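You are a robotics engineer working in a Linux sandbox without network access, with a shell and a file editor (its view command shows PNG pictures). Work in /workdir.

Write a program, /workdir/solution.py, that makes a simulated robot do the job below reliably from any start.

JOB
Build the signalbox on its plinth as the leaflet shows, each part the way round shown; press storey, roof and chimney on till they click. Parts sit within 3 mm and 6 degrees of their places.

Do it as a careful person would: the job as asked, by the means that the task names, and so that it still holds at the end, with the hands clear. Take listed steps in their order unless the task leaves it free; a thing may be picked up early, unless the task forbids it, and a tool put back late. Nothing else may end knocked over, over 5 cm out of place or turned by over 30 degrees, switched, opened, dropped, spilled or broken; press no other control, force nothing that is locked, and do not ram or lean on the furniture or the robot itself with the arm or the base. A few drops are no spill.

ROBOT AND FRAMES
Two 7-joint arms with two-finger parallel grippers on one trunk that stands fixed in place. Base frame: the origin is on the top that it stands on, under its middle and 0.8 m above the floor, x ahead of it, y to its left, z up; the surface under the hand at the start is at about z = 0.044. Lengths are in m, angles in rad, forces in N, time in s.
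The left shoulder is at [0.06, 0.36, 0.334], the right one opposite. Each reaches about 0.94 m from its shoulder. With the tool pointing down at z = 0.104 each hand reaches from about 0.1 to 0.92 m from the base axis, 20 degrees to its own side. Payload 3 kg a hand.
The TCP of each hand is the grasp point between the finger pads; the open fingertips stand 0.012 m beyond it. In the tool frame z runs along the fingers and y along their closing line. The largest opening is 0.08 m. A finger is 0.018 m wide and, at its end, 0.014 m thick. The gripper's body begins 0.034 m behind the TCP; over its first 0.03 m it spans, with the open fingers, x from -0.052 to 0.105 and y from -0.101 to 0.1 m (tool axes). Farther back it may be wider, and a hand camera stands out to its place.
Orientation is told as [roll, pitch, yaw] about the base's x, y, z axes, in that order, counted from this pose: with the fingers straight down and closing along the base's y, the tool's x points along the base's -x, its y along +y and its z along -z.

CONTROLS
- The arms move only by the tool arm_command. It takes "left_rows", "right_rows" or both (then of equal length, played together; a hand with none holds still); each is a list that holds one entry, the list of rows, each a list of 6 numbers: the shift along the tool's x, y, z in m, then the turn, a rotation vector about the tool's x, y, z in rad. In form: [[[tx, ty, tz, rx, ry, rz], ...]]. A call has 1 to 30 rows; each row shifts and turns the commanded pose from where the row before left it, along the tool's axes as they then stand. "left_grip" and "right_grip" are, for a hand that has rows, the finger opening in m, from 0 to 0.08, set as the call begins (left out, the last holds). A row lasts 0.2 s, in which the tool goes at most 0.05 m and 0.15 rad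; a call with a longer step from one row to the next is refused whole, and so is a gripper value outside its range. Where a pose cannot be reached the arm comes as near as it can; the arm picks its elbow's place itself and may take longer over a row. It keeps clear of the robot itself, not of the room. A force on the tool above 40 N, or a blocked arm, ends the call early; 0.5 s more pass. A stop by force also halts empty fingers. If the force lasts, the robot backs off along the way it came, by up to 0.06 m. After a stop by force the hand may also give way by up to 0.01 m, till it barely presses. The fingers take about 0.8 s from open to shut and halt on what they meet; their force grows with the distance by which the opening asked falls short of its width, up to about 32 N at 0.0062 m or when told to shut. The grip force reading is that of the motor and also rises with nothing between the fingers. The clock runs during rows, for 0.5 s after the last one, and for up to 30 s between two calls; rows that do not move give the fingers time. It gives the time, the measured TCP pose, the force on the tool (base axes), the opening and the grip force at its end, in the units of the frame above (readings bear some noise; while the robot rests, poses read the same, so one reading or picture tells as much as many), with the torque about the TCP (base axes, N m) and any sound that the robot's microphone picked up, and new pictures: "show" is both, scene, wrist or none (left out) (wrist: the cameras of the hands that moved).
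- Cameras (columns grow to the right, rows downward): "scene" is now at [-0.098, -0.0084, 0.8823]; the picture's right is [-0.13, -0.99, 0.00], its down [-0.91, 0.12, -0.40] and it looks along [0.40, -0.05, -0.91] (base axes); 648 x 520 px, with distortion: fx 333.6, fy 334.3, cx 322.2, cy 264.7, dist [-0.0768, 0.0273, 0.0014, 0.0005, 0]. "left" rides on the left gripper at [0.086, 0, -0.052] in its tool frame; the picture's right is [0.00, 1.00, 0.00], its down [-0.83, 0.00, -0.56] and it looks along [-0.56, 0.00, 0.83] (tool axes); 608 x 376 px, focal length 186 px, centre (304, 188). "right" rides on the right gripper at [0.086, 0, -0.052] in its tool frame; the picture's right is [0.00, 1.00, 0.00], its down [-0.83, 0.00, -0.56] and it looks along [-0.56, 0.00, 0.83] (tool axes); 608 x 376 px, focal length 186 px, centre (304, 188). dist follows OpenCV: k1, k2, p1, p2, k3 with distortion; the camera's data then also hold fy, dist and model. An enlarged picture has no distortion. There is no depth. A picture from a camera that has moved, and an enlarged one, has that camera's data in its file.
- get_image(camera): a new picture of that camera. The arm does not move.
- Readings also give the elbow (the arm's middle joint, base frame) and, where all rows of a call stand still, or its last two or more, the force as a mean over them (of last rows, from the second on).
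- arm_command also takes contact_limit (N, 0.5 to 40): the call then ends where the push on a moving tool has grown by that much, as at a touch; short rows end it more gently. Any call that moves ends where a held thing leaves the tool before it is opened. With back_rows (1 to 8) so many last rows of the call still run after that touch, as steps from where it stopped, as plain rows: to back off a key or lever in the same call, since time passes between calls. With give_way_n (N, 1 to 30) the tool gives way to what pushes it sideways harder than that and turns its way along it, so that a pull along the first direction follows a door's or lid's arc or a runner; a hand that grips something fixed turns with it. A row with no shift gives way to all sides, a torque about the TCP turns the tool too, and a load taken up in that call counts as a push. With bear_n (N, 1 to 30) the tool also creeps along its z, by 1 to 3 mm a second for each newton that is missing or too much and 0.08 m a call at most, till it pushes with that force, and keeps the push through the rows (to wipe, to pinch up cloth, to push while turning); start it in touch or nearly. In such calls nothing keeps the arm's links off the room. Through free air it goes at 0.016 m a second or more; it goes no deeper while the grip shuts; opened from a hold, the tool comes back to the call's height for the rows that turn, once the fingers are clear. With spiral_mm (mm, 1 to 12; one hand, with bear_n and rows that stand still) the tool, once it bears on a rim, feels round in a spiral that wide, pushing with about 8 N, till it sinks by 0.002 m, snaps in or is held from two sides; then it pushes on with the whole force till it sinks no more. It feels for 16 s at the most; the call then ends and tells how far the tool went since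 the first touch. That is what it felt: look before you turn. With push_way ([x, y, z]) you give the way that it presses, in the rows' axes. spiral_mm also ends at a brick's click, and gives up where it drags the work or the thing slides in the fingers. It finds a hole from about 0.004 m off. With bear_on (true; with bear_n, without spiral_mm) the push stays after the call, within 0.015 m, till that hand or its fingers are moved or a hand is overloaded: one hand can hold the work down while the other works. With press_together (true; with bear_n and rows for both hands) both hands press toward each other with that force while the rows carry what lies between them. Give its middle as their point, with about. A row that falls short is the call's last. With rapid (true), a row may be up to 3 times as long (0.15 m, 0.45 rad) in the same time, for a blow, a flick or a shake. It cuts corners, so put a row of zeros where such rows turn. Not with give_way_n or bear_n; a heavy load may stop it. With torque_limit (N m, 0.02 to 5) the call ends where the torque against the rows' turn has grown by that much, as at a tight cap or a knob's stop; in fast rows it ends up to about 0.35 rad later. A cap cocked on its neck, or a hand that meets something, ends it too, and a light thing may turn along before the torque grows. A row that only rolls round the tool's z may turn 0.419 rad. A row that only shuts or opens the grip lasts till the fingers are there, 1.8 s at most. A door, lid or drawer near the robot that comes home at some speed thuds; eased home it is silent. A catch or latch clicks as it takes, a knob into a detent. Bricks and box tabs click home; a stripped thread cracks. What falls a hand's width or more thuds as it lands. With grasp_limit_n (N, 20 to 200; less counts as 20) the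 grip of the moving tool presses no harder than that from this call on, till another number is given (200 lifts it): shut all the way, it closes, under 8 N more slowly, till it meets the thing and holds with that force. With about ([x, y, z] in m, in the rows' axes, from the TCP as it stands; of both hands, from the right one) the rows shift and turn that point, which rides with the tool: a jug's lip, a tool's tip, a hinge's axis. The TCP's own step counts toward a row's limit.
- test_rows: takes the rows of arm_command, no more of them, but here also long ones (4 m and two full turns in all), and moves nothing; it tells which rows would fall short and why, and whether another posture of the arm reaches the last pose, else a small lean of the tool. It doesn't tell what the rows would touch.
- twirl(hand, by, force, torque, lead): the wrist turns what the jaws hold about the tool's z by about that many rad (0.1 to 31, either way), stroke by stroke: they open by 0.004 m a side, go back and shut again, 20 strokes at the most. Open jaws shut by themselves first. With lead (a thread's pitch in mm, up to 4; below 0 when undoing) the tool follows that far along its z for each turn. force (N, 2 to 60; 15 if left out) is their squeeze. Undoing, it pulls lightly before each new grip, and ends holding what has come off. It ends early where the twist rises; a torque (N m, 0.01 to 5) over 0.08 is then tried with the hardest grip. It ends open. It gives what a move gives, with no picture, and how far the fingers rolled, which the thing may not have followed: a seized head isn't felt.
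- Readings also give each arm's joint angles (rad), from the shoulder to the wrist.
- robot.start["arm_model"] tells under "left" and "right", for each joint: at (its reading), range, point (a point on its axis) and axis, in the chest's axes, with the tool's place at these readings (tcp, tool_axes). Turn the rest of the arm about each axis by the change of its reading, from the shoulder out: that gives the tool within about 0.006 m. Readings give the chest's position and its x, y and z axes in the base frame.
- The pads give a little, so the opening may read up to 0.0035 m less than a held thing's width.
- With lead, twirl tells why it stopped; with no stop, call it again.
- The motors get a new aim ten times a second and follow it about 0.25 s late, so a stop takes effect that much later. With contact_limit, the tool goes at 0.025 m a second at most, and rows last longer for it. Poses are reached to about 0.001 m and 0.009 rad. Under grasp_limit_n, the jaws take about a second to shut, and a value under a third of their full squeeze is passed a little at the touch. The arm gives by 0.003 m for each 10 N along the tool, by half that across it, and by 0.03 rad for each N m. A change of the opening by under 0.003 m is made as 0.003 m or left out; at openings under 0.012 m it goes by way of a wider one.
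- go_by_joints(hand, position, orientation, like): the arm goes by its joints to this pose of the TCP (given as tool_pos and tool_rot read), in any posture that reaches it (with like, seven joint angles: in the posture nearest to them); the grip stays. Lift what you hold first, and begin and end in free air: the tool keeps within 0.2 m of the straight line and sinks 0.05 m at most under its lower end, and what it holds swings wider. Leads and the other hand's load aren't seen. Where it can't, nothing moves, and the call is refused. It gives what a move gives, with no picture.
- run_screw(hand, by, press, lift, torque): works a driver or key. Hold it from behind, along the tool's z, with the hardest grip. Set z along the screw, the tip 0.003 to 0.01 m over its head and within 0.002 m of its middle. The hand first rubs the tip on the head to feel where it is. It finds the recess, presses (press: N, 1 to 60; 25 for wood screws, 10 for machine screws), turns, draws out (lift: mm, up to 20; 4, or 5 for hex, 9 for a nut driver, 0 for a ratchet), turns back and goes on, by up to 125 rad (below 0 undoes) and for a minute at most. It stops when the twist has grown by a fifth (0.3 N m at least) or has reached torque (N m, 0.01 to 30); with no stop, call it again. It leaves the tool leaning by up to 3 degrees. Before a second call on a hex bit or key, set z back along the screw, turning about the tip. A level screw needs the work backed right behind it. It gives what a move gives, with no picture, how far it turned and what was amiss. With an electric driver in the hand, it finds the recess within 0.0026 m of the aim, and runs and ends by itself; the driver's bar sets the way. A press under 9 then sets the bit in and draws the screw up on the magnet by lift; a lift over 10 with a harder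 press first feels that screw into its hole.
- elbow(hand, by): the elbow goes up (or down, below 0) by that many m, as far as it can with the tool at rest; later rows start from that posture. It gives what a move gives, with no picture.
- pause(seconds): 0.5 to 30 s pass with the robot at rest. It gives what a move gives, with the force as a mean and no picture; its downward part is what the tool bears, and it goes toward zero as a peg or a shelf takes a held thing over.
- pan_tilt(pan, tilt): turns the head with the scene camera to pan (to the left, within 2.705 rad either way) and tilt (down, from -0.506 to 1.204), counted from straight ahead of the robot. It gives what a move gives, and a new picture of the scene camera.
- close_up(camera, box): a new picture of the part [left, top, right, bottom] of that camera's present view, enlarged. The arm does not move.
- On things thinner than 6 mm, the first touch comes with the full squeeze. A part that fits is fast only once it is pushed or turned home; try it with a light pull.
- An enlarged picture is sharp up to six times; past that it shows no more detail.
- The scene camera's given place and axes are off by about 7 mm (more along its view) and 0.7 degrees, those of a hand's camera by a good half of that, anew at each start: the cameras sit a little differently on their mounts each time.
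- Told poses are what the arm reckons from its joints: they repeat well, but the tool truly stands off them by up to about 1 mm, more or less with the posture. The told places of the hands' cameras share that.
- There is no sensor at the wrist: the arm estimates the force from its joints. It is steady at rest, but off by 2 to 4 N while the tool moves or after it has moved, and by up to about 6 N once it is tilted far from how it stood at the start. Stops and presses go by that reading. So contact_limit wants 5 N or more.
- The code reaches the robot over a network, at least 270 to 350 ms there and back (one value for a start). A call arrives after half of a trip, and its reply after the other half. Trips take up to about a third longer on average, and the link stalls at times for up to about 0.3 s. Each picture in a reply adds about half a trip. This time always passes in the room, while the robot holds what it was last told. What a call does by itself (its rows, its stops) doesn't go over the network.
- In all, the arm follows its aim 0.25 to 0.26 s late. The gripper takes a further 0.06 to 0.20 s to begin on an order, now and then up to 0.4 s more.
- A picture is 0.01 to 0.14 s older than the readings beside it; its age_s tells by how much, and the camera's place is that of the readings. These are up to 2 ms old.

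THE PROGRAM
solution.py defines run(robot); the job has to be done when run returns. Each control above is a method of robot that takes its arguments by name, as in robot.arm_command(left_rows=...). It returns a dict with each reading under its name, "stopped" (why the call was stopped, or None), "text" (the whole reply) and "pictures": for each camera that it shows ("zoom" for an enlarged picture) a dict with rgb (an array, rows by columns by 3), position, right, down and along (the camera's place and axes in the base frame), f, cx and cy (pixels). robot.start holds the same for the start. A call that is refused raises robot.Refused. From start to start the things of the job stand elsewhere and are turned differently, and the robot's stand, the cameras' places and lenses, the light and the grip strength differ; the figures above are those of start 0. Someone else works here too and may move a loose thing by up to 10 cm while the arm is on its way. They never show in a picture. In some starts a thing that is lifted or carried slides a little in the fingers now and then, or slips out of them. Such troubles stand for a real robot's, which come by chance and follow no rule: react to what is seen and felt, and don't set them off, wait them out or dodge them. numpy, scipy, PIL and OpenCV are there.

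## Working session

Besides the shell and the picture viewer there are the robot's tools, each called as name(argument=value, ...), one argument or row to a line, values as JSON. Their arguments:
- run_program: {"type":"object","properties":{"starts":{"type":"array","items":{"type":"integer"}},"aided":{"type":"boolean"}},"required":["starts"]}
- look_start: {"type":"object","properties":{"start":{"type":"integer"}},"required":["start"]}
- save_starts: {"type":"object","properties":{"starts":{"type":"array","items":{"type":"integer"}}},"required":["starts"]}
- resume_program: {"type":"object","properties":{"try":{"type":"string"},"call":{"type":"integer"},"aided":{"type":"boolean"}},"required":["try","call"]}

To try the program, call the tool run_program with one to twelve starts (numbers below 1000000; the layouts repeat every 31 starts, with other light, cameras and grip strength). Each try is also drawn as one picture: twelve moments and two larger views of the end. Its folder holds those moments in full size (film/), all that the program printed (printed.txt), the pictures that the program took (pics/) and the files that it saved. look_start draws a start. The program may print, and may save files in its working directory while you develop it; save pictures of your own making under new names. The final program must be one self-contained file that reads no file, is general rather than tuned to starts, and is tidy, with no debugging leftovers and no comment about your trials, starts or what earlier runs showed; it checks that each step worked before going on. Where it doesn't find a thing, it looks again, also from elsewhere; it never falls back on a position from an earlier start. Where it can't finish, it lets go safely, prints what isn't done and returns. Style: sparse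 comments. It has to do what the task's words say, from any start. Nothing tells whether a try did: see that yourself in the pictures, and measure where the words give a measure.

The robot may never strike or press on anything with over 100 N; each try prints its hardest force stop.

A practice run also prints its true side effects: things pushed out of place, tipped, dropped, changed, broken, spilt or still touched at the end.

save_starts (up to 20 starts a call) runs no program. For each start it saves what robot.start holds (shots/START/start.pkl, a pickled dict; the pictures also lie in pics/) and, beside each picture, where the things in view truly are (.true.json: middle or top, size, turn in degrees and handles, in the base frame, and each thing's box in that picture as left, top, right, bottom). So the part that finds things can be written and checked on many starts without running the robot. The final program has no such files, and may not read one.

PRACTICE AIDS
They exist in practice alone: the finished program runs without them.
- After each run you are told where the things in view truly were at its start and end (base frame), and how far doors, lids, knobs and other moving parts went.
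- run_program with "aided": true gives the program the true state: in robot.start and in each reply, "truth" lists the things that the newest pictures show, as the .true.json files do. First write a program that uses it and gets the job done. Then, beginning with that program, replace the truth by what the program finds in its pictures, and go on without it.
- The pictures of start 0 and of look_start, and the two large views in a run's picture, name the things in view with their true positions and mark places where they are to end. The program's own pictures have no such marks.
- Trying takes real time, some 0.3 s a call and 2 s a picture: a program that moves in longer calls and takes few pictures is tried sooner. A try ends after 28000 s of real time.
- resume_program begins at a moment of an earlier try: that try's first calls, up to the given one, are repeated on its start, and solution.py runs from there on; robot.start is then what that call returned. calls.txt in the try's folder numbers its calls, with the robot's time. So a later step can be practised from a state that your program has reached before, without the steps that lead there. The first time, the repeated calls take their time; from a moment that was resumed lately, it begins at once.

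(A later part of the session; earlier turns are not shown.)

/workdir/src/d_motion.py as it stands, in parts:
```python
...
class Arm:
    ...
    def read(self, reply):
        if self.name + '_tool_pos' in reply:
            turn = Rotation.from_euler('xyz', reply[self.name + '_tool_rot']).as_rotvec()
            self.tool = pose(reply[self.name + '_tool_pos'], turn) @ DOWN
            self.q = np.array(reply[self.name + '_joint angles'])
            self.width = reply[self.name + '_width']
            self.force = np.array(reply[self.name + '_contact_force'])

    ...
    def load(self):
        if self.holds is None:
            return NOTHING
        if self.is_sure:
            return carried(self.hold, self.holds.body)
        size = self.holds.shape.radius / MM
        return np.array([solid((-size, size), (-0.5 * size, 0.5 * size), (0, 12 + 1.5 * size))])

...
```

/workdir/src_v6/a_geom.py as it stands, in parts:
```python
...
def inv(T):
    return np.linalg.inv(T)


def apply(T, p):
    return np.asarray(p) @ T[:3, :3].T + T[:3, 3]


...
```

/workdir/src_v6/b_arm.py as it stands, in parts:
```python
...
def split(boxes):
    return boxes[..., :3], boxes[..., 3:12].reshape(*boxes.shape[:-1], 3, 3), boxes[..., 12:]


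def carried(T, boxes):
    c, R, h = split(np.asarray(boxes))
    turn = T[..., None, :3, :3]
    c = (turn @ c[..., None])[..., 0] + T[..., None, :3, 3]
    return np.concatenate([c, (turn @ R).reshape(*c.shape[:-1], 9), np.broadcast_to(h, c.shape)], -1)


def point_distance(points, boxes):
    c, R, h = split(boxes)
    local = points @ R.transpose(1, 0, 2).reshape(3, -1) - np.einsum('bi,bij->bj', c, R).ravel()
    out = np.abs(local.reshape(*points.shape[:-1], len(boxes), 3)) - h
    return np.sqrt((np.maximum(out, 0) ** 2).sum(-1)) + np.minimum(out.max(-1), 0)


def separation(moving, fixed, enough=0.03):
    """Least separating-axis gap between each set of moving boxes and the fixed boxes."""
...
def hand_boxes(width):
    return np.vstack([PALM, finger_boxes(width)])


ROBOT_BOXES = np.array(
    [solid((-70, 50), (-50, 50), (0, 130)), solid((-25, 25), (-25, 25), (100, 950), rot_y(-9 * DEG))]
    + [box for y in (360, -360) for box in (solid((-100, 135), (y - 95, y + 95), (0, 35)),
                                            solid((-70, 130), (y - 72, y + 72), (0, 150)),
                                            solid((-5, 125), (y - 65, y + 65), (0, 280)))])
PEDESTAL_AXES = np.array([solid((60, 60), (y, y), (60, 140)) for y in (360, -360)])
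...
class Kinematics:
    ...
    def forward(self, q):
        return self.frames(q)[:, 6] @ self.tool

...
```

```bash
cd /workdir && cat src/h_plan.py src/g_grasp.py
```

```text
# ---------------------------------------------------------------- choosing grasps and places

STANDOFF, DOUBTFUL = 0.11, 0.004
MEETINGS = np.array([shift(x, 0, z) @ rot_z(yaw) @ rot_x(tip) @ rot_y(roll) for x, z in ((0.25, 0.12), (0.26, 0.2), (0.28, 0.3))
                     for yaw in (-0.5, 0, 0.5) for tip in (-0.4, 0, 0.4) for roll in np.arange(12) * np.pi / 6])

SLIDE_STEPS = np.array([shift(0.005, side * MM, lift * MM) @ rot_z(turn * DEG) for side, lift, turn in sorted(
    itertools.product((0, -2.5, 2.5), (0, 1.5), (0, -3, 3, -7, 7)), key=lambda step: np.abs(step) @ (3, 1, 1))])

Pick = collections.namedtuple('Pick', 'arm pose posture approach opening grasp width value', defaults=[1])
Drag = collections.namedtuple('Drag', 'arm posture touch side travel')
Target = collections.namedtuple('Target', 'kind worth pose posture taker', defaults=[None])


class Planner(Bench):
    def fitness(self, part, grasps, T, play, need, enough, arms=None):
        """How well the arms can take the part at T by each grasp, indexed by arm, copy of the pose and grasp."""
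        tools = (part.copies(T)[:, None] @ grasps.tool).reshape(-1, 4, 4)
        openings, merit = np.tile(opened(grasps.width, play), part.turns), np.tile(grasps.merit, part.turns)
        family = (grasps.family + 1000 * np.arange(part.turns)[:, None]).ravel()
        lean = np.arccos(np.clip(-tools[:, 2, 2], -1, 1))
        value = (lean < 100 * DEG) * (merit > 0) / (1 + (lean / 1.1) ** 2)
        for boxes, scale in ((self.ground(), 2.5), (self.things(part), 1)):
            k = np.flatnonzero(value)
            value[k] *= np.clip((scale * hand_room(tools[k], openings[k], boxes) - need) / (enough - need), 0, 1) ** 0.7
        order = np.argsort(value * merit)
        leaders = {family[k]: k for k in order[value[order] > 0]}
        table = np.zeros((2, family.max() + 1))
        for row, arm in zip(table, self.arms):
            if arm in (arms or self.arms):
                row[list(leaders)] = arm.reach(tools[list(leaders.values())], self.scene(part), True)[1]
        return (np.clip(table[:, family], 0, 0.6) / 0.6 * value).reshape(2, part.turns, -1)

    def seat_of(self, part):
        return self.plinth.pose @ part.seat

    def seatings(self, part, grasps, arms=None):
        """Poses at which the part may be let go, over its seat or out of the way, each with the fitness of the grasps there."""
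        if part.aside:
            return [(T, self.fitness(part, grasps, T, SEAT_PLAY, 0.001, 0.007, arms)) for T in self.stage_poses(part)]
        heights = (0, 0.006, 0.009, 0.012, 0.015) if part.depth > 0.03 else (0,)
        poses = [raised(self.plinth.pose @ part.set_down, height) for height in heights]
        return [(T, self.fitness(part, grasps, T, SEAT_PLAY, 0.0006, 0.003, arms) * (0.5 - 10 * height if height else 1))
                for T, height in zip(poses, heights)]

    def free_spot(self, part):
        """The place on the board with most room around it that both arms reach."""
        points = apply(self.plinth.pose, lattice((-0.12, 0.25), (-0.16, -0.09), 0.01) + (0, 0, -0.01))
        room = point_distance(points + (0, 0, 0.02), self.things(part)).min(1)
        return points[np.argmax(np.minimum(room, part.shape.radius + 0.07) - 0.05 * np.abs(points[:, 1]))]

    def stage_poses(self, part):
        """Poses in which the part may be put on the board to be gripped anew."""
        lying = max(UPRIGHT + TOPPLED, key=lambda rest: rest[2, :3] @ part.pose[2, :3])
        rests = [rest for rest in UPRIGHT + TOPPLED if (rest is lying or rest is UPRIGHT[0]) and is_steady(part.shape, rest)]
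        spot, things = shift(*self.free_spot(part)), self.things(part)
        poses = [spot @ rot_z(yaw) @ resting(part.shape, rest) for rest in rests
                 for yaw in np.arange(0, 2 * np.pi / (part.turns if rest is UPRIGHT[0] else 1), np.pi / 4)]
        return [T for T in poses if separation(carried(T[None], part.body), things)[0] > 0.008
                and not any(np.abs(part.copies(T) - former).max((1, 2)).min() < 0.15 and gap(T, former)[0] < 0.04 for former in part.stays)]

    def entry(self, part, tool):
        """The pose from which the hand goes straight in to the tool pose."""
        backs = np.array([tool @ shift(z=-back) for back in np.arange(0.025, 0.1, 0.005)])
        return backs[np.argmax(np.minimum(separation(carried(backs, hand_boxes(0)), part.boxes()), 0.012))]

    def overhead(self, part, T):
        """How far the part has to rise from T to be clear of what is around it."""
        lifts = np.arange(0.02, 0.12, 0.005)
        room = separation(carried(standing_at(np.outer(lifts, UP)) @ T, part.body), self.scene(part))
        return lifts[np.argmax(np.minimum(room, 0.018) - 0.14 * lifts)]

    def way_in(self, arm, part, T, grasp, opening, lift):
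        """Postures before and above the part at T, if the hand can go straight from one by the grasp to the other."""
        tool, scene = T @ grasp, self.scene(part)
        ends = [self.entry(part.at(T), tool), raised(tool, lift)]
        passed = np.array([blend(tool, end, s) for end in ends for s in (0.15, 0.3, 0.6, 1)])
        room = hand_room(passed, np.full(len(passed), opening), scene)
        return arm.reach_around(tool, ends, scene) if room.min() > 0.0005 and room[3] > 0.003 else None

    def set_down(self, arm, part, grasp, width, stages):
        """The best target among its seat and the stages for a part that is held by the grasp."""
        grasps, side = Grasps(grasp[None], np.array([width]), np.ones(1), np.zeros(1, int)), self.arms.index(arm)
        options = [('seat', T, value) for T, value in self.seatings(part, grasps, [arm])]
        options += [('stage', T, part.patience * worth * self.fitness(part, grasps, T, SEAT_PLAY, 0.001, 0.007, [arm])) for T, worth in stages]
        ranked = [(value[side, k, 0] * part.trust(kind, twin) / (1 + 0.1 * gap(twin, part.pose)[1]), kind, twin)
                  for kind, T, value in options for k, twin in enumerate(part.copies(T))]
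        best = Target(None, 0, None, None)
        for value, kind, T in sorted(ranked, key=lambda option: -option[0])[:12]:
            postures = value > 1.5 * best.worth and self.way_in(arm, part, T, grasp, opened(width, SEAT_PLAY), self.overhead(part, T))
            if postures and value * arm.nearness(postures[1]) > best.worth:
                best = Target(kind, value * arm.nearness(postures[1]), T, postures[1])
        return best

    def meeting(self, arm, part, grasp, width):
        """The best target in the air at which the other hand takes the part over, by a grasp that suits its seat."""
        other, grasps = arm.other, part.grasps
        value = part.seat_value[self.arms.index(other)] * grasps.merit
        value[value > 0] *= side_by_side(grasp, width, grasps.tool[value > 0], grasps.width[value > 0])
        for k in distinct(part.shape, grasps.tool, value, 4, 0.015):
            found = (value[k] > 0 and self.set_down(other, part, grasps.tool[k], grasps.width[k], []).kind
                     and self.meet(arm, part, grasp, grasps.tool[k]))
            if found:
                T, mine, theirs = found
                taker = Pick(other, T, theirs, grasps.tool[k], opened(grasps.width[k], PICK_PLAY), grasps.tool[k], grasps.width[k])
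                return Target('meeting', 0.4 * value[k] * arm.nearness(mine) * part.trust('meeting', T), T, mine, taker)
        return Target(None, 0, None, None)

    def meet(self, arm, part, grasp, taken):
        """A pose of the part in the air, the holder's posture there and the taker's just short of it."""
        across = (taken - grasp)[:3, 2] * (1 if arm is self.left else -1)
        turn = Rotation.align_vectors([(0, 1, 0)], [unit(across)])[0].as_rotvec()
        poses, scene = MEETINGS @ pose(turn=turn) @ shift(*-part.shape.centre), self.scene(part)
        for tool in (grasp, taken, grasp @ shift(z=-STANDOFF), taken @ shift(z=-STANDOFF)):
            poses = poses[((poses @ tool)[:, 2, 2] < 0.3) & (separation(carried(poses @ tool, hand_boxes(0.08)), scene) > 0.025)]
        (mine, ease), (_, their_ease) = arm.reach(poses @ grasp, scene, True), arm.other.reach(poses @ taken, scene, True)
        merit = np.clip(np.minimum(ease, their_ease), 0, 0.6) * arm.nearness(mine) / (0.2 + poses[:, 2, 3])
        merit *= [part.trust('meeting', T) for T in poses]
        for T in poses[np.argsort(-merit)[:min(12, np.count_nonzero(merit))]]:
            mine = arm.reach_around(T @ grasp, [T @ grasp, T @ grasp @ shift(z=-STANDOFF)], scene)
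            theirs = mine and arm.other.reach_around(T @ taken, [T @ taken @ shift(z=-STANDOFF)], scene)
            if theirs:
                with arm.imagined(mine[0]):
                    if arm.other.link_margins(theirs[0], scene).min() > 0:
                        return T, mine[0], theirs[0]
        return None

    def destination(self, arm, part, grasp, width):
        """Where a part that is held by the grasp had best go next."""
        best = self.set_down(arm, part, grasp, width, part.stages or [])
        if part.stages is not None and best.worth < 0.25 * part.best:
            best = max(best, self.meeting(arm, part, grasp, width), key=lambda target: target.worth)
        return best

    def appraise(self, part):
        part.grasps, part.stages = grasps_of(part), None
        part.seat_value = np.zeros((2, len(part.grasps.tool)))
        for _, value in self.seatings(part, part.grasps):
            part.seat_value = np.maximum(part.seat_value, value.max(1))
        part.best = (part.seat_value * part.grasps.merit).max()

    def detour_value(self, part, ways):
        """The worth of each grasp for passing the part to the other hand, or for putting it down once or twice first."""
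        grasps, value = part.grasps, np.zeros_like(part.seat_value)
        stages = [(T, self.fitness(part, grasps, T, PICK_PLAY, 0.002, 0.007).max(1)) for T in self.stage_poses(part)]
        had = sum([fitness.max(1) for _, fitness in ways] + [fitness for _, fitness in stages], value) > 0
        for side, worth in enumerate(part.seat_value[::-1] * grasps.merit):
            for k in distinct(part.shape, grasps.tool, worth, 16, 0.015):
                gains = had[side] & (value[side] < 0.3 * worth[k])
                both = side_by_side(grasps.tool[k], grasps.width[k], grasps.tool[gains], grasps.width[gains])
                value[side, gains] = np.maximum(value[side, gains], 0.4 * worth[k] * both)
        for _ in range(2):
            onward = np.maximum(part.seat_value, value) * grasps.merit
            part.stages = [(T, (fitness * onward).max()) for T, fitness in stages]
            value = np.max([value] + [part.patience * worth * fitness for (_, worth), (_, fitness) in zip(part.stages, stages)], axis=0)
        return np.maximum(part.seat_value, value)

    def choose_grasp(self, part):
        """A way to pick the part up: for its seat if that can be, else to grip it anew, at need with the hand askew."""
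        def with_fitness(way, factor=1.0, need=0.0015):
            return way, factor * self.fitness(part, way, part.pose, PICK_PLAY, need, 0.006) * way.merit

        part.stays = part.stays[-3:] + [part.pose]
        self.appraise(part)
        ways = [with_fitness(part.grasps)]
        choice = (self.best_way(part, ways, part.seat_value, 0.15 * part.best)
                  or self.best_way(part, ways, self.detour_value(part, ways), 0.012 * part.best))
        if choice is None:
            askew = [skewed(part, part.grasps, skew) for skew in SKEWS]
            ways += [with_fitness(way, 0.5) for way in askew]
            ways += [with_fitness(way, 0.1, -0.001) for way in [narrowed(part.grasps)] + askew]
            choice = self.best_way(part, ways, self.detour_value(part, ways), 0)
        return choice

    def best_way(self, part, ways, onward, least):
        grasps, value = part.grasps, np.array([fitness for _, fitness in ways]) * onward[:, None]
        for arm, tool in part.misses:
            tools = part.copies(part.pose)[:, None] @ grasps.tool
            alike = (tools[..., :3, :3] * tool[:3, :3]).sum((2, 3)) > 2.6
            value[:, self.arms.index(arm)] *= np.where(alike, 0.3, 0.7)
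        choice, most = None, 0
        for _ in range(40):
            best = way, side, turn, k = np.unravel_index(value.argmax(), value.shape)
            if value[best] <= max(least, 1.8 * most):
                break
            arm, T, approach = self.arms[side], part.copies(part.pose)[turn], ways[way][0]
            opening = opened(approach.width[k], PICK_PLAY)
            postures = self.way_in(arm, part, T, approach.tool[k], opening, self.overhead(part, T))
            if postures:
                with arm.imagined(postures[1]):
                    target = self.destination(arm, part.at(T), grasps.tool[k], grasps.width[k])
                    worth = value[best] / onward[side, k] * target.worth
                if worth > most:
                    choice, most = Pick(arm, T, postures[0], approach.tool[k], opening, grasps.tool[k], grasps.width[k], value[best]), worth
                    self.note('grasp', arm.name, value[best], 'way', way, 'merit', grasps.merit[k], 'onward', onward[side, k], target.kind, grasps.tool[k] @ DOWN)
            value[way, side, turn, grasps.family == grasps.family[k]] *= 0.7
            value[best] = 0
        return choice

    def sliding(self, part, angle):
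        """Poses, 5 mm apart, through which the part goes when it is slid that way, giving way to what it brushes."""
        scene, board = self.scene(part), self.ground()[1:] + np.r_[np.zeros(14), 1]
        brink = point_distance(part.mass_centre()[None], board)[0, 0]
        while True:
            frame = shift(*part.mass_centre()) @ rot_z(angle)
            trials = frame @ SLIDE_STEPS @ inv(frame) @ part.pose
            clear = separation(carried(trials, part.body), scene, 0.002) > -0.001
            part = part.at(trials[clear.argmax()])
            if not clear.any() or brink < 0 and point_distance(part.mass_centre()[None], board)[0, 0] > max(brink, -0.008) + 0.001:
                return
            yield part

    def slides(self, part):
        """Ways that the part can be slid over the ground, each with its promise for a grasp there."""
        onward = self.detour_value(part, []) / (part.best + 0.01)
        ways = [(part.grasps, 1)] + [(skewed(part, part.grasps, (0, 0, angle * DEG)), 0.5) for angle in (-35, 35)]
        things, outward = self.things(part), unit(self.free_spot(part) - part.middle())
        for angle in part.bearing() + np.arange(16) * np.pi / 8:
            for k, moved in zip(range(1, 21), self.sliding(part, angle)):
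                if k in (2, 6, 12, 20):
                    travel = 0.005 * k * rot_z(angle)[:3, 0]
                    grip = max(factor * (self.fitness(part, way, moved.pose, PICK_PLAY, 0.002, 0.009) * way.merit * onward[:, None]).max()
                               for way, factor in ways)
                    room = separation(moved.boxes()[None], things)[0]
                    brushing = 1 + 20 * np.linalg.norm(moved.middle() - part.middle() - travel) + gap(moved.pose, part.pose)[1]
                    novelty = 0.2 ** sum(np.linalg.norm(moved.middle() - former) < 0.007 for former in part.visited)
                    yield novelty * (np.sqrt(grip) + 0.3 * travel @ outward + 0.02) * (0.02 + room) / (0.15 + 0.005 * k) / brushing, travel

    def choose_drag(self, part, least):
        """A way to slide the part with the fingertips to where it is easier to take, if there is one."""
        def room_at(tools):
            shut = np.zeros(len(tools))
            return np.minimum(hand_room(tools, shut, self.things(part)), 5 * hand_room(tools, shut, self.ground()))

        sides = [UP] + [rot_z(part.bearing() + k * np.pi / 2)[:3, 0] for k in range(4)]
        scene, points, contacts = self.scene(part), part.outline(), []
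        for side in sides:
            tools = touches(part, side)
            room = np.min([room_at(shift(*0.005 * side) @ tools @ shift(z=-back)) for back in (0, 0.02, 0.04)], axis=0)
            tools, room = tools[room > 0.001], room[room > 0.001]
            flush = 0.7 if side is UP else np.abs(side @ tools[:, :3, :3]).max(1) ** 2
            for arm in self.arms:
                ease = np.clip(arm.reach(tools, scene, True)[1] / 0.6, 0, 1)
                contacts.append((arm, side, tools, ease * np.minimum(room / 0.006, 1) * flush * tools[:, 2, 2] ** 2))
        choice, most = None, least
        for promise, travel in sorted(self.slides(part), key=lambda slide: -slide[0]):
            way = unit(travel)
            stays_up = ((points - part.mass_centre()) @ way).max() > 0.6 * np.ptp(points[:, 2])
            for arm, side, tools, value in contacts:
                worth = promise * value * (stays_up if side is UP else (side @ way < -0.9) * (side @ way) ** 4)
                for k in np.argsort(-worth)[:12]:
                    track = standing_at(np.outer((0.25, 0.5, 0.75, 1), travel)) @ tools[k]
                    if worth[k] > most and room_at(track).min() > 0.001:
                        postures = arm.reach_around(tools[k], [shift(*0.005 * side) @ tools[k] @ shift(z=-0.04), track[-1]], scene)
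                        if postures:
                            choice, most = Drag(arm, postures[0], tools[k], side, travel), worth[k]
                            self.note('drag', arm.name, promise, most, side, travel / MM, tools[k] @ DOWN)
        return choice

    def obstacle(self, part):
        """A loose part without which this one could be taken, if there is one."""
        for other in self.neighbours(part)[:3]:
            if self.stage_poses(other) and other.tries < 3:
                T, other.pose = other.pose, None
                choice = self.choose_grasp(part)
                other.pose = T
                if choice and choice.value > 2 * DOUBTFUL:
                    return other
        return None


# ---------------------------------------------------------------- grasps

PICK_PLAY, SEAT_PLAY = 0.01, 0.006
SKEWS = [(a * DEG, 0, 0) for a in (-15, 15, -30, 30)] + [(0, 0, a * DEG) for a in (-15, 15, -30, 30, -45, 45)]

Grasps = collections.namedtuple('Grasps', 'tool width merit family')


def pad_patches(flat):
    """Places of a finger pad on a face whose points are given in the tool's x and z: TCP, the points touched, depth."""
    low, high = flat[:, 0].min(), flat[:, 0].max()
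    middle, spread = (low + high) / 2, (high - low) / 2
    for x in middle + np.linspace(-1, 1, 7 if spread > 0.012 else 5) * max(spread - 0.005, 0.006):
        band = flat[np.abs(flat[:, 0] - x) < 0.009]
        for depth in np.array([2.5, 4, 5.5, 7, 9, 11.5, 14, 18, 24, 32]) * MM:
            tip = band[:, 1].min() + depth
            patch = band[np.abs(band[:, 1] - tip + 0.01) < 0.01]
            if len(patch) > 5:
                yield np.array([x, tip - 0.012]), patch, depth


def grasps_of(part):
    """Tool poses in the part's frame. Those of one family differ only in place."""
    found, family = [], itertools.count()
    for axis, spans, merit in part.faces:
        spans = np.array(spans) * MM
        ticks = [[span.mean()] if k == axis else np.arange(span[0] + MM / 2, span[1], MM) for k, span in enumerate(spans)]
        face = np.stack(np.meshgrid(*ticks), -1).reshape(-1, 3)
        face = face[point_distance(face, part.body).min(1) < 0]
        width, upright = np.ptp(spans[axis]), pose()
        upright[:3, :3] = np.roll(np.eye(3), axis - 1, axis=0)
        for angle in np.add.outer([0, 90, 180, 270], [-6, 0, 6, 15, 30, 45, 60, 75]).ravel() * DEG:
            turn, kin = upright @ rot_y(angle), (next(family), next(family))
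            local = face @ turn[:3, :3]
            for tcp, patch, depth in pad_patches(local[:, ::2]):
                centre = patch.mean(0)
                lever = np.linalg.norm(centre - (part.shape.centre @ turn[:3, :3])[::2])
                value = (merit * min(1, np.sqrt(patch.var(0).sum()) / 0.006) * min(1, depth / 0.009) ** 0.5
                         / (1 + (lever / 0.05) ** 2) / (1 + ((centre[0] - tcp[0]) / 0.008) ** 2))
                tool = turn @ shift(tcp[0], local[0, 1], tcp[1])
                found += [(tool, width, value, kin[0]), (tool @ np.diag([-1, -1, 1, 1]), width, value, kin[1])]
    grasps = Grasps(*map(np.array, zip(*found)))
    free = (hand_room(grasps.tool, grasps.width + 0.001, part.body, False) > 0) & (hand_room(grasps.tool, None, part.body) > 0.004) & (grasps.merit > 0.1)
    free &= grasps.width < 0.074
    return Grasps(*(field[free] for field in grasps))


def hand_room(tools, openings, boxes, palm=True):
    """The gap between the boxes and the hand at each tool pose; without openings, the fingers are left out."""
    room = np.full(len(tools), 0.012)
    if not len(tools):
        return room
    middle = tools[:, :3, 3].mean(0)
    boxes = boxes[point_distance(middle[None], boxes)[0] < 0.2 + np.linalg.norm(tools[:, :3, 3] - middle, axis=1).max()]
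    for opening in [None] if openings is None else np.unique(openings):
        hand = np.vstack([PALM if palm else NOTHING, NOTHING if opening is None else finger_boxes(opening)])
        which = np.flatnonzero(openings == opening) if opening is not None else np.arange(len(tools))
        for batch in np.array_split(which, 1 + len(which) // 500):
            room[batch] = separation(carried(tools[batch], hand), boxes, 0.012)
    return room


def skewed(part, grasps, skew):
    """The grasps with the hand turned askew and opened wider, so that the part comes round as the fingers shut."""
    tools = grasps.tool @ shift(z=0.005) @ pose(turn=skew) @ shift(z=-0.005)
    angle = np.linalg.norm(skew)
    widths = np.round(grasps.width / np.cos(angle) + 0.018 * np.tan(angle), 3)
    free = (widths < 0.075) & (hand_room(tools, opened(widths, PICK_PLAY), part.body) > 0.0015)
    return Grasps(tools, widths, grasps.merit * free / (1 + grasps.width / 0.02 * angle / 0.3), grasps.family)


def narrowed(grasps):
    """The grasps with the fingers opened less widely."""
    return grasps._replace(width=np.maximum(grasps.width - 0.006, 0.003))


def opened(width, play):
    return np.clip(width + play, 0.013, 0.08) * (width > 0)


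def side_by_side(tool, width, tools, widths):
    """How well a hand at each of the tool poses can come and go while another at the tool pose holds the same part."""
    backs = standing_at(np.outer((0, -0.02, -0.05), UP))
    boxes = carried(tool @ backs, hand_boxes(opened(width, PICK_PLAY))).reshape(-1, 15)
    value = np.clip(10 * np.linalg.norm((tools - tool)[:, :3] @ (0, 0, -0.22, 1), axis=1) - 1.8, 0, 1)
    for back in backs:
        k = np.flatnonzero(value)
        value[k] = np.clip((hand_room(tools[k] @ back, opened(widths[k], PICK_PLAY), boxes) - 0.003) / 0.007, 0, value[k])
    return value


def pushes(tools, opening=0.0):
    """Ways to push with the fingertips, given as their poses in the part's frame."""
    tools = np.array([tool @ shift(z=-0.012) @ rot_z(flip) for tool in tools for flip in (0, np.pi)])
    return Grasps(tools, np.full(len(tools), opening), np.ones(len(tools)), np.arange(len(tools)))


FINGERTIPS = np.array([(x, y, 12) for x in (-9, 9) for y in (-14.5, 14.5)]) * MM
ATTITUDES = np.array([rot_z(way) @ rot_y(lean * DEG) @ rot_z(spin - way) @ DOWN for lean in (0, 20, 40, 55)
                      for way in np.arange(8 if lean else 1) * np.pi / 4 for spin in np.arange(16) * np.pi / 8])


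def touches(part, side):
    """Tool poses at which the shut fingertips touch the part where it faces that way: on its top, or low on a side."""
    points, spot = part.outline(), part.mass_centre()
    tools = rot_z(part.bearing()) @ ATTITUDES
    corners = FINGERTIPS @ tools[:, :3, :3].transpose(0, 2, 1)
    rear = corners @ (side + UP)
    leading = (rear < rear.min(1, keepdims=True) + 0.002)[..., None]
    tools[:, :3, 3] = spot + side * ((points - spot) @ side).max() - (corners * leading).sum(1) / leading.sum(1)
    if side[2] == 0:
        gap_below = np.clip(0.2 * np.ptp(points[:, 2]), 0.0015, 0.003)
        tools[:, 2, 3] = points[:, 2].min() + gap_below - corners[..., 2].min(1)
    room = hand_room(tools, np.zeros(len(tools)), part.boxes())
    tools[:, :3, 3] -= np.outer(np.maximum(room, 0), side)
    return tools[room > -0.003]


def squared(hold, grasp):
    """A part's pose in the hand, once the pads have turned and centred it as the grasp has it."""
    stray = hold @ grasp
    return shift(stray[0, 3], 0, stray[2, 3]) @ rot_y(turn_of(stray)[1]) @ inv(grasp)


SLIPS = np.array([shift(x * MM, 0, z * MM) @ rot_y(a * DEG) for x in range(-10, 11, 2) for z in range(-6, 17, 2)
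                  for a in (-45, -38, -31, -25, -20, -15, -11, -7, -3, 0, 3, 7, 11, 15, 20, 25, 31, 38, 45)])
WIDE_SLIPS = np.array([shift(x * MM, 0, z * MM) @ rot_y(a * DEG) for x in range(-24, 25, 3) for z in range(-9, 31, 3) for a in range(-120, 121, 6)])
```

```bash
cd /workdir && sed -n 184,215p runs/030_start245/notes.txt | cut -c1-170; cat > t37.py <<'EOF'
from off import *
import re,glob
np.set_printoptions(precision=3,suppress=True,linewidth=220)
for f in sorted(glob.glob('runs/0[23]*/raw.txt')):
    for b in open(f).read().split('## ')[1:]:
        m=re.search(r"(left|right) hand[^\n]*robot's body[^\n]*",b)
        if not m: continue
        h=m.group(1);a=getattr(B,h);q=np.array(eval(re.search(h+r'_joint angles: (\[.*?\])',b).group(1)))
        balls,size=a.kin.balls(q)[0],a.kin.ball_size
        own=np.linalg.norm(balls[11:,None]-balls[None,:4],axis=2)-size[:4]-size[11:,None]-0.018
        feet=point_distance(balls[11:],PEDESTAL_AXES).min(1)-0.092-size[11:]
        T=a.kin.forward(q)[0]
        print(f[5:17],b.split()[0],h[0],'own %.3f'%own.min(),np.unravel_index(own.argmin(),own.shape)[0]+11,'feet %.3f'%feet.min(),feet.argmin()+11,balls[feet.argmin()+11],'box %.3f'%separation(carried(T[None],hand_boxes(.03)),ROBOT_BOXES,.1)[0],np.round(q,2),'blocked' in b)
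EOF
python3 t37.py
```

```text
[407 913s p114] found floor [199.9 285.4  11.5] [  20.4    4.5 -101.3] [0.94 0.91]
[408 913s p115] grasp left 0.0 way 0 merit 0.2 onward 0.82 seat [ 6.  -4.5 27.3] [  0. -30. -90.]
[408 913s p115] grasp right 0.01 way 0 merit 0.11 onward 0.08 stage [ 6.   0.8 27.5] [  0. -45. -90.]
[408 913s p115] drag right 0.14 0.06 [0. 0. 1.] [-19.55 -98.07  -0.  ] [199.7 275.9  46.5] [  17.8  -36.4 -174.7]
[408 913s p115] drag right 0.12 0.07 [0. 0. 1.] [ 24.94 -16.68  -0.  ] [199.9 298.7  44.4] [ -7.9 -18.4 147.5]
[415 946s p115] stop hand): the force on the tool changed by as much as was asked 
[424 968s p117] examine floor 0.76 [0.9  0.82] [0.34 0.31]
[424 968s p117] found floor [207.7 277.   14.3] [  -0.1   -0.  -103. ] [0.97 0.96]
[425 968s p118] review storey 0.75
[425 968s p118] grasp right 0.0 way 5 merit 0.27 onward 0.25 meeting [57.   0.  14.6] [  0. -30. 180.]
[425 968s p118] grasp right 0.25 way 0 merit 0.58 onward 0.45 stage [ 6.  -6.1 24.2] [  0. -15. -90.]
[425 968s p118] ===== storey
[429 987s p120] examine storey 0.75 [0.9 0.9] [0.29 0.32]
[429 987s p120] found storey [269.2 119.9  14.4] [ 0.   0.  89.9] [0.98 0.97]
[430 987s p121] review floor 0.68
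[430 987s p121] review roof 0.84
[432 993s p122] door 1 1.0 -1.0
[432 993s p122] grasp right 0.99 way 0 merit 0.99 onward 1.0 seat [ 0.   0.  35.5] [0. 0. 0.]
[438 1007s p123] before grasp 0.77 1558 [-0.33 -0.53 -0.53  0.03  0.03 -0.01]
[440 1013s p123] gripped 57.8 58.0 [-2.9 -0.9  0.9]
[442 1015s p123] deliver seat 0.87 [ -39.9 -160.1  -10. ] [  0.    0.  134.8]
[444 1018s p124] gauge 0.82 1374 [ 0.09 -0.04 -0.33 -0.07 -0.09 -0.17] [0.75 0.6  0.6  0.6 ]
[446 1022s p124] stop hand): the force on the tool changed by as much as was asked 
[448 1026s p124] ===== floor
[455 1042s p126] examine floor 0.76 [0.92 0.8 ] [0.36 0.31]
[455 1042s p126] found floor [207.5 277.2  14.1] [  -0.2    0.1 -103. ] [0.99 0.97]
[456 1042s p127] review storey 0.68
[456 1042s p127] grasp left 0.02 way 0 merit 0.36 onward 0.66 seat [ 6.  -2.7 24. ] [ 0. 45. 90.]
[462 1058s p128] before grasp 0.91 519 [ 0.36 -0.44 -0.07 -0.09 -0.07  0.01]
[464 1062s p128] gripped 61.2 62.0 [ 1.3 -1.4  1.9]
[466 1065s p128] deliver seat 0.35 [ 0. -0. 55.] [ 0.  0. -0.]
[478 1088s p129] steady left 0.99 118 [ 0.82  0.86  0.17 -0.01 -0.   -0.29]
020_start36/ 306 r own 0.024 15 feet 0.002 20 [ 0.198 -0.336  0.166] box 0.025 [-1.05  0.47  1.43  2.8   2.57 -0.42 -1.46] False
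020_start38/ 223 r own 0.368 11 feet -0.004 20 [0.19  0.398 0.146] box 0.019 [ 0.92  1.26  0.78  0.92 -0.69  1.44 -2.67] False
020_start38/ 240 r own 0.367 11 feet -0.004 19 [0.191 0.396 0.149] box 0.020 [ 0.93  1.25  0.77  0.92 -0.68  1.45  0.43] False
020_start38/ 255 l own 0.020 15 feet -0.006 20 [0.193 0.378 0.138] box 0.023 [-0.73  0.21  0.92  2.83  2.72 -0.2   1.59] False
020_start38/ 271 r own 0.368 11 feet -0.003 20 [0.191 0.398 0.145] box 0.019 [ 0.93  1.26  0.78  0.92 -0.69  1.44 -2.68] False
020_start38/ 288 r own 0.367 11 feet -0.004 19 [0.191 0.395 0.149] box 0.019 [ 0.93  1.25  0.78  0.92 -0.68  1.45  0.43] False
020_start38/ 303 l own 0.007 15 feet -0.001 19 [0.188 0.313 0.169] box 0.018 [-1.08  0.32  1.56  2.83  2.6  -0.33 -1.1 ] False
020_start38/ 304 l own 0.007 15 feet -0.001 19 [0.188 0.313 0.169] box 0.018 [-1.08  0.32  1.56  2.83  2.6  -0.33 -1.1 ] False
020_start38/ 316 l own 0.076 14 feet -0.004 21 [0.172 0.353 0.167] box 0.023 [-0.24  0.3   0.65  2.72  2.7  -0.49 -2.78] False
020_start39/ 248 l own 0.297 11 feet -0.002 19 [ 0.191 -0.324  0.166] box 0.028 [ 0.51  1.09  0.96  1.59 -1.13  0.81 -2.76] False
020_start41/ 211 r own 0.366 11 feet -0.007 19 [0.184 0.408 0.143] box 0.015 [ 0.98  1.19  0.63  1.   -0.61  1.22  0.39] False
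020_start41/ 213 r own 0.366 11 feet -0.007 19 [0.184 0.408 0.143] box 0.015 [ 0.98  1.19  0.63  1.   -0.61  1.22  0.39] False
020_start41/ 228 l own 0.038 15 feet -0.006 20 [0.187 0.403 0.124] box 0.018 [-0.76  0.28  0.82  2.84  2.52 -0.18  1.82] False
020_start41/ 246 r own 0.369 11 feet -0.007 20 [0.184 0.409 0.141] box 0.015 [ 0.9   1.26  0.82  0.98 -0.81  1.28 -2.69] False
020_start41/ 248 r own 0.369 11 feet -0.006 20 [0.184 0.409 0.141] box 0.016 [ 0.9   1.26  0.82  0.98 -0.81  1.28 -2.69] False
020_start41/ 249 r own 0.369 11 feet -0.006 20 [0.184 0.409 0.141] box 0.016 [ 0.9   1.26  0.82  0.98 -0.81  1.28 -2.69] False
020_start41/ 263 l own 0.025 15 feet -0.005 19 [0.187 0.404 0.135] box 0.018 [-0.96  0.27  1.01  2.84  2.51 -0.22 -1.32] False
020_start41/ 287 l own 0.057 15 feet -0.001 21 [0.173 0.396 0.151] box 0.018 [-0.27  0.16  0.47  2.8   2.74 -0.31 -3.01] False
020_start41/ 288 l own 0.057 15 feet -0.001 21 [0.173 0.396 0.151] box 0.018 [-0.26  0.16  0.47  2.8   2.74 -0.31 -3.01] False
020_start41/ 302 r own 0.366 11 feet -0.007 19 [0.184 0.409 0.14 ] box 0.015 [ 0.99  1.19  0.61  1.   -0.59  1.21  0.39] False
020_start41/ 304 r own 0.366 11 feet -0.008 19 [0.182 0.409 0.141] box 0.013 [ 0.99  1.18  0.61  1.01 -0.59  1.21  0.39] False
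020_start41/ 305 r own 0.366 11 feet -0.008 19 [0.182 0.409 0.141] box 0.013 [ 0.99  1.18  0.61  1.01 -0.59  1.21  0.39] False
020_start41/ 322 r own 0.369 11 feet -0.008 20 [0.182 0.409 0.139] box 0.013 [ 0.92  1.25  0.77  0.99 -0.76  1.27 -2.69] False
020_start41/ 324 r own 0.369 11 feet -0.007 20 [0.183 0.41  0.141] box 0.014 [ 0.92  1.25  0.77  0.99 -0.76  1.26 -2.69] False
020_start41/ 325 r own 0.369 11 feet -0.007 20 [0.184 0.41  0.141] box 0.015 [ 0.92  1.25  0.77  0.99 -0.76  1.26 -2.69] False
020_start41/ 340 l own 0.041 15 feet -0.007 20 [0.186 0.403 0.119] box 0.017 [-0.69  0.28  0.76  2.84  2.48 -0.16  1.87] False
020_start41/ 354 l own 0.030 15 feet -0.007 19 [0.186 0.404 0.126] box 0.017 [-0.86  0.28  0.96  2.88  2.37 -0.19 -1.14] False
020_start41/ 370 r own 0.366 11 feet -0.007 19 [0.184 0.41  0.141] box 0.015 [ 0.99  1.19  0.61  1.   -0.6   1.21  0.39] False
020_start41/ 372 r own 0.366 11 feet -0.008 19 [0.182 0.409 0.139] box 0.013 [ 0.99  1.19  0.61  1.   -0.6   1.21  0.39] False
020_start41/ 373 r own 0.366 11 feet -0.008 19 [0.182 0.409 0.14 ] box 0.013 [ 0.99  1.19  0.61  1.   -0.6   1.21  0.39] False
020_start41/ 404 r own 0.364 11 feet -0.004 20 [0.186 0.411 0.141] box 0.014 [ 1.02  1.35  0.78  0.71 -0.7   1.52 -2.75] False
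020_start41/ 406 r own 0.364 11 feet -0.005 20 [0.185 0.411 0.141] box 0.013 [ 1.02  1.35  0.78  0.71 -0.7   1.52 -2.75] False
020_start41/ 420 l own 0.054 15 feet -0.002 21 [0.172 0.398 0.153] box 0.018 [-0.21  0.15  0.45  2.81  2.74 -0.31 -3.04] False
020_start45/ 242 l own 0.032 15 feet -0.005 20 [0.138 0.25  0.124] box 0.014 [ 1.32  0.28 -0.83  2.85 -2.52 -0.19  1.48] False
020_start45/ 300 l own 0.290 11 feet -0.002 20 [ 0.183 -0.297  0.128] box 0.017 [ 0.89  0.81  0.39  1.79 -0.6   0.38  0.29] False
020_start45/ 357 r own 0.037 15 feet 0.001 21 [ 0.174 -0.325  0.161] box 0.019 [-1.18  0.4   1.07  2.78  2.65 -0.42 -2.03] False
020_start46/ 423 l own 0.314 11 feet -0.006 19 [ 0.192 -0.385  0.136] box 0.024 [ 0.7   1.16  0.81  1.39 -1.05  0.75 -2.5 ] False
020_start51/ 435 l own 0.277 11 feet 0.001 20 [ 0.186 -0.297  0.143] box 0.017 [ 0.38  1.02  1.02  1.86 -0.78  0.97  1.42] False
020_start51/ 454 l own 0.277 11 feet 0.001 19 [ 0.187 -0.297  0.145] box 0.013 [ 0.37  1.03  1.04  1.86 -0.8   0.98 -1.71] False
020_start51/ 471 r own 0.090 14 feet 0.002 20 [ 0.188 -0.298  0.147] box 0.019 [ 0.48  0.24 -0.09  2.77 -2.62 -0.39 -2.94] False
020_start51/ 485 r own 0.089 15 feet -0.000 19 [ 0.185 -0.297  0.14 ] box 0.012 [ 0.49  0.27 -0.12  2.78 -2.56 -0.36  0.13] False
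023_start108 556 r own 0.027 14 feet 0.017 18 [ 0.217 -0.315  0.156] box 0.027 [ 1.05  0.28 -1.    2.84 -2.59 -0.48 -0.49] False
029_start211 427 r own 0.013 14 feet 0.015 18 [ 0.213 -0.312  0.164] box 0.023 [ 1.25  0.28 -1.18  2.86 -2.57 -0.51 -0.53] False
029_start211 461 r own 0.028 15 feet 0.015 18 [ 0.214 -0.309  0.135] box 0.024 [ 1.12  0.39 -1.05  2.88 -2.35 -0.44 -0.75] False
029_start211 462 r own 0.028 15 feet 0.015 18 [ 0.214 -0.309  0.135] box 0.024 [ 1.12  0.39 -1.05  2.88 -2.35 -0.44 -0.75] False
029_start211 487 l own 0.289 11 feet 0.014 22 [ 0.195 -0.343  0.063] box 0.017 [ 0.6   1.01  0.78  1.78 -0.66  0.47 -1.45] False
029_start214 235 l own 0.055 15 feet 0.016 20 [0.215 0.338 0.117] box 0.008 [ 0.23  0.36  0.57  2.84  2.46 -0.26  1.26] False
030_start242 368 r own 0.068 13 feet 0.075 19 [ 0.194 -0.528  0.132] box 0.043 [-0.17  0.12 -0.71  2.93 -1.71  0.08 -1.02] True
030_start242 409 l own 0.288 11 feet 0.016 22 [ 0.197 -0.343  0.065] box 0.018 [ 0.59  1.01  0.78  1.78 -0.66  0.47 -1.44] False
030_start242 431 r own 0.039 15 feet 0.015 18 [ 0.216 -0.313  0.133] box 0.027 [ 0.88  0.34 -0.86  2.86 -2.43 -0.42 -0.7 ] False
030_start245 292 l own 0.054 15 feet 0.015 20 [0.213 0.338 0.118] box 0.008 [ 0.25  0.35  0.56  2.84  2.47 -0.26  1.25] False
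030_start245 310 l own 0.054 15 feet 0.015 20 [0.213 0.338 0.119] box 0.009 [ 0.24  0.35  0.57  2.84  2.48 -0.26  1.23] False
030_start245 328 l own 0.055 15 feet 0.015 20 [0.214 0.339 0.118] box 0.009 [ 0.25  0.35  0.56  2.84  2.47 -0.26  1.25] False
030_start245 346 l own 0.053 15 feet 0.014 20 [0.213 0.338 0.117] box 0.008 [ 0.22  0.36  0.59  2.85  2.45 -0.26  1.27] False
030_start245 398 l own 0.046 15 feet 0.012 20 [0.21  0.339 0.122] box 0.007 [ 0.19  0.32  0.62  2.86  2.45 -0.25  1.31] False
```

```bash
cd /workdir && cat > t38.py <<'EOF'
from off import *
import re,glob
np.set_printoptions(precision=3,suppress=True,linewidth=220)
E=[]
for f in sorted(glob.glob('runs/0[123]*/raw.txt')):
    for b in open(f).read().split('## ')[1:]:
        m=re.search(r"(left|right) hand[^\n]*robot's body[^\n]*",b)
        for h in('left','right'):
            if ("'"+h) not in b.split('\n')[0]: continue
            a=getattr(B,h);q=np.array(eval(re.search(h+r'_joint angles: (\[.*?\])',b).group(1)));w=float(re.search(h+r'_width: ([-\d.]+)',b).group(1))
            T=a.kin.forward(q)[0]
            if point_distance(T[None,:3,3],PEDESTAL_AXES).min()<0.3: E.append((bool(m) and m.group(1)==h,T,w,q,h,f[5:17]+' '+b.split()[0],'blocked' in b))
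pickle.dump(E,open('ped.pkl','wb'));print(len(E),sum(e[0] for e in E))
EOF
python3 t38.py; cat > t39.py <<'EOF'
from off import *
from scipy.optimize import minimize
np.set_printoptions(precision=3,suppress=True,linewidth=220)
E=[e for e in pickle.load(open('ped.pkl','rb')) if not e[6]]
T=np.array([e[1] for e in E]);ev=np.array([e[0] for e in E])
def sep(pts,r,zs,ax=0.06):
    P=(T[:,None,:3,:3]@np.array(pts)[None,:,:,None])[...,0]+T[:,None,:3,3]
    d=np.stack([P[...,0]-ax,np.abs(P[...,1])-0.36,P[...,2]-np.clip(P[...,2],*zs)],-1)
    return np.linalg.norm(d,axis=-1)-r
for name,p in(('tcp',(0,0,0)),('-.03',(0,0,-.03)),('-.05',(0,0,-.05)),('-.07',(0,0,-.07)),('-.1',(0,0,-.1)),('-.13',(0,0,-.13))):
    d=sep([p],0,(0,.3))[:,0];print(name,np.sort(d[ev])[::6],'non',np.sort(d[~ev])[:6])
seen=[]
for e in E:
    if e[0] and not any(np.abs(e[1]-s).max()<0.05 for s in seen):
        seen.append(e[1]);Tt=e[1].copy();s=np.sign(Tt[1,3]);c=apply(inv(Tt),np.array([[0.06,s*.36,z] for z in(0.06,0.14)]))
        print(e[5],e[4][0],'w %.3f'%e[2],Tt[:3,3]-(0.06,s*.36,0),'axis in tool',c[0],c[1])
EOF
python3 t39.py
```

```text
2083 55
tcp [0.14  0.145 0.15  0.184 0.184 0.186 0.186 0.188 0.196] non [0.13  0.13  0.13  0.13  0.131 0.131]
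-.03 [0.15  0.153 0.156 0.185 0.186 0.187 0.189 0.191 0.197] non [0.145 0.145 0.145 0.145 0.145 0.145]
-.05 [0.155 0.158 0.16  0.186 0.187 0.188 0.19  0.192 0.198] non [0.154 0.154 0.154 0.154 0.154 0.155]
-.07 [0.16  0.163 0.164 0.187 0.188 0.189 0.192 0.194 0.197] non [0.159 0.162 0.162 0.162 0.162 0.162]
-.1 [0.168 0.169 0.174 0.189 0.19  0.192 0.193 0.197 0.203] non [0.166 0.169 0.169 0.169 0.169 0.169]
-.13 [0.173 0.176 0.185 0.19  0.191 0.193 0.196 0.2   0.205] non [0.173 0.175 0.175 0.175 0.176 0.176]
020_start36/ 306 r w 0.022 [0.174 0.089 0.095] axis in tool [ 0.053 -0.186  0.045] [ 0.074 -0.184 -0.032]
020_start38/ 223 r w 0.028 [ 0.184 -0.012  0.074] axis in tool [-0.072 -0.167  0.03 ] [-0.092 -0.166 -0.047]
020_start38/ 240 r w 0.028 [ 0.186 -0.013  0.078] axis in tool [0.065 0.172 0.033] [ 0.085  0.172 -0.044]
020_start38/ 255 l w 0.074 [ 0.191 -0.026  0.066] axis in tool [-0.08  -0.175  0.006] [-0.087 -0.172 -0.074]
020_start38/ 303 l w 0.074 [ 0.185 -0.093  0.097] axis in tool [0.006 0.207 0.032] [ 0.018  0.205 -0.047]
020_start38/ 316 l w 0.071 [ 0.175 -0.039  0.081] axis in tool [ 0.162 -0.045  0.065] [ 0.183 -0.045 -0.013]
020_start39/ 248 l w 0.022 [0.203 0.025 0.094] axis in tool [-0.001  0.205  0.032] [ 0.018  0.204 -0.046]
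020_start41/ 211 r w 0.028 [0.185 0.013 0.069] axis in tool [0.085 0.165 0.016] [ 0.093  0.164 -0.063]
020_start41/ 228 l w 0.074 [0.188 0.008 0.049] axis in tool [-0.083 -0.169 -0.002] [-0.091 -0.169 -0.082]
020_start41/ 287 l w 0.071 [0.188 0.001 0.077] axis in tool [ 0.166 -0.084  0.032] [ 0.174 -0.083 -0.048]
020_start41/ 420 l w 0.071 [ 0.184 -0.002  0.079] axis in tool [ 0.158 -0.091  0.033] [ 0.166 -0.089 -0.047]
020_start45/ 242 l w 0.074 [ 0.148 -0.1    0.05 ] axis in tool [ 0.106 -0.144  0.001] [ 0.114 -0.144 -0.078]
020_start45/ 300 l w 0.023 [0.196 0.057 0.055] axis in tool [-0.02  -0.203  0.   ] [-0.041 -0.203 -0.077]
020_start45/ 357 r w 0.022 [ 0.165 -0.012  0.075] axis in tool [ 0.121 -0.103  0.048] [ 0.142 -0.103 -0.029]
020_start46/ 423 l w 0.050 [ 0.2   -0.017  0.06 ] axis in tool [-0.092  0.178 -0.014] [-0.072  0.182 -0.091]
020_start51/ 435 l w 0.032 [0.13  0.135 0.07 ] axis in tool [ 0.074 -0.169  0.031] [ 0.095 -0.17  -0.046]
020_start51/ 454 l w 0.032 [0.131 0.135 0.072] axis in tool [-0.075  0.169  0.033] [-0.095  0.17  -0.044]
023_start108 556 r w 0.051 [0.138 0.045 0.089] axis in tool [-0.126  0.044  0.064] [-0.147  0.044 -0.013]
029_start211 487 l w 0.073 [0.129 0.053 0.045] axis in tool [-0.13   0.042  0.033] [-0.151  0.062 -0.042]
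029_start214 235 l w 0.072 [ 0.126 -0.08   0.038] axis in tool [-0.142 -0.05   0.009] [-0.157 -0.057 -0.07 ]
```

```bash
cd /workdir && cat >> t39.py <<'EOF'
k=B.left.kin;base=np.array([(point_distance(getattr(B,e[4]).kin.balls(e[3])[0,11:],PEDESTAL_AXES).min(1)-0.092-k.ball_size[11:]).min() for e in E])
for p,r in(((-0.035,0,-0.06),0.045),((-0.04,0,-0.06),0.042),((-0.04,0,-0.05),0.04)):
    d=sep([p],0.092+r,(0.06,.14))[:,0];n=base>0.005
    print(p,r,'events',np.sort(d[ev&n]),'\n non',np.sort(d[~ev&(base>0)])[:60:2])
EOF
python3 t39.py | tail -12
```

```text
020_start46/ 423 l w 0.050 [ 0.2   -0.017  0.06 ] axis in tool [-0.092  0.178 -0.014] [-0.072  0.182 -0.091]
020_start51/ 435 l w 0.032 [0.13  0.135 0.07 ] axis in tool [ 0.074 -0.169  0.031] [ 0.095 -0.17  -0.046]
020_start51/ 454 l w 0.032 [0.131 0.135 0.072] axis in tool [-0.075  0.169  0.033] [-0.095  0.17  -0.044]
023_start108 556 r w 0.051 [0.138 0.045 0.089] axis in tool [-0.126  0.044  0.064] [-0.147  0.044 -0.013]
029_start211 487 l w 0.073 [0.129 0.053 0.045] axis in tool [-0.13   0.042  0.033] [-0.151  0.062 -0.042]
029_start214 235 l w 0.072 [ 0.126 -0.08   0.038] axis in tool [-0.142 -0.05   0.009] [-0.157 -0.057 -0.07 ]
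(-0.035, 0, -0.06) 0.045 events [-0.01  -0.01  -0.009 -0.009 -0.008 -0.008 -0.008 -0.008 -0.008 -0.007 -0.007 -0.007 -0.006] 
 non [-0.01  -0.009 -0.009 -0.008 -0.007 -0.007 -0.007 -0.006 -0.005 -0.005 -0.005 -0.004 -0.004 -0.004 -0.004 -0.003 -0.003 -0.003 -0.003 -0.003 -0.002 -0.002 -0.001 -0.001  0.     0.     0.001  0.002  0.002  0.003]
(-0.04, 0, -0.06) 0.042 events [-0.011 -0.011 -0.011 -0.011 -0.009 -0.009 -0.009 -0.009 -0.009 -0.009 -0.009 -0.008 -0.008] 
 non [-0.011 -0.011 -0.01  -0.01  -0.009 -0.008 -0.008 -0.008 -0.007 -0.006 -0.006 -0.005 -0.005 -0.005 -0.005 -0.005 -0.004 -0.004 -0.004 -0.004 -0.004 -0.003 -0.003 -0.002 -0.002 -0.001 -0.     0.     0.     0.002]
(-0.04, 0, -0.05) 0.04 events [-0.013 -0.011 -0.011 -0.011 -0.011 -0.01  -0.01  -0.009 -0.009 -0.009 -0.009 -0.009 -0.009] 
 non [-0.013 -0.011 -0.011 -0.011 -0.01  -0.01  -0.01  -0.009 -0.009 -0.008 -0.007 -0.007 -0.006 -0.006 -0.006 -0.006 -0.005 -0.005 -0.004 -0.004 -0.004 -0.003 -0.003 -0.002 -0.002 -0.002 -0.001 -0.001  0.     0.002]
```

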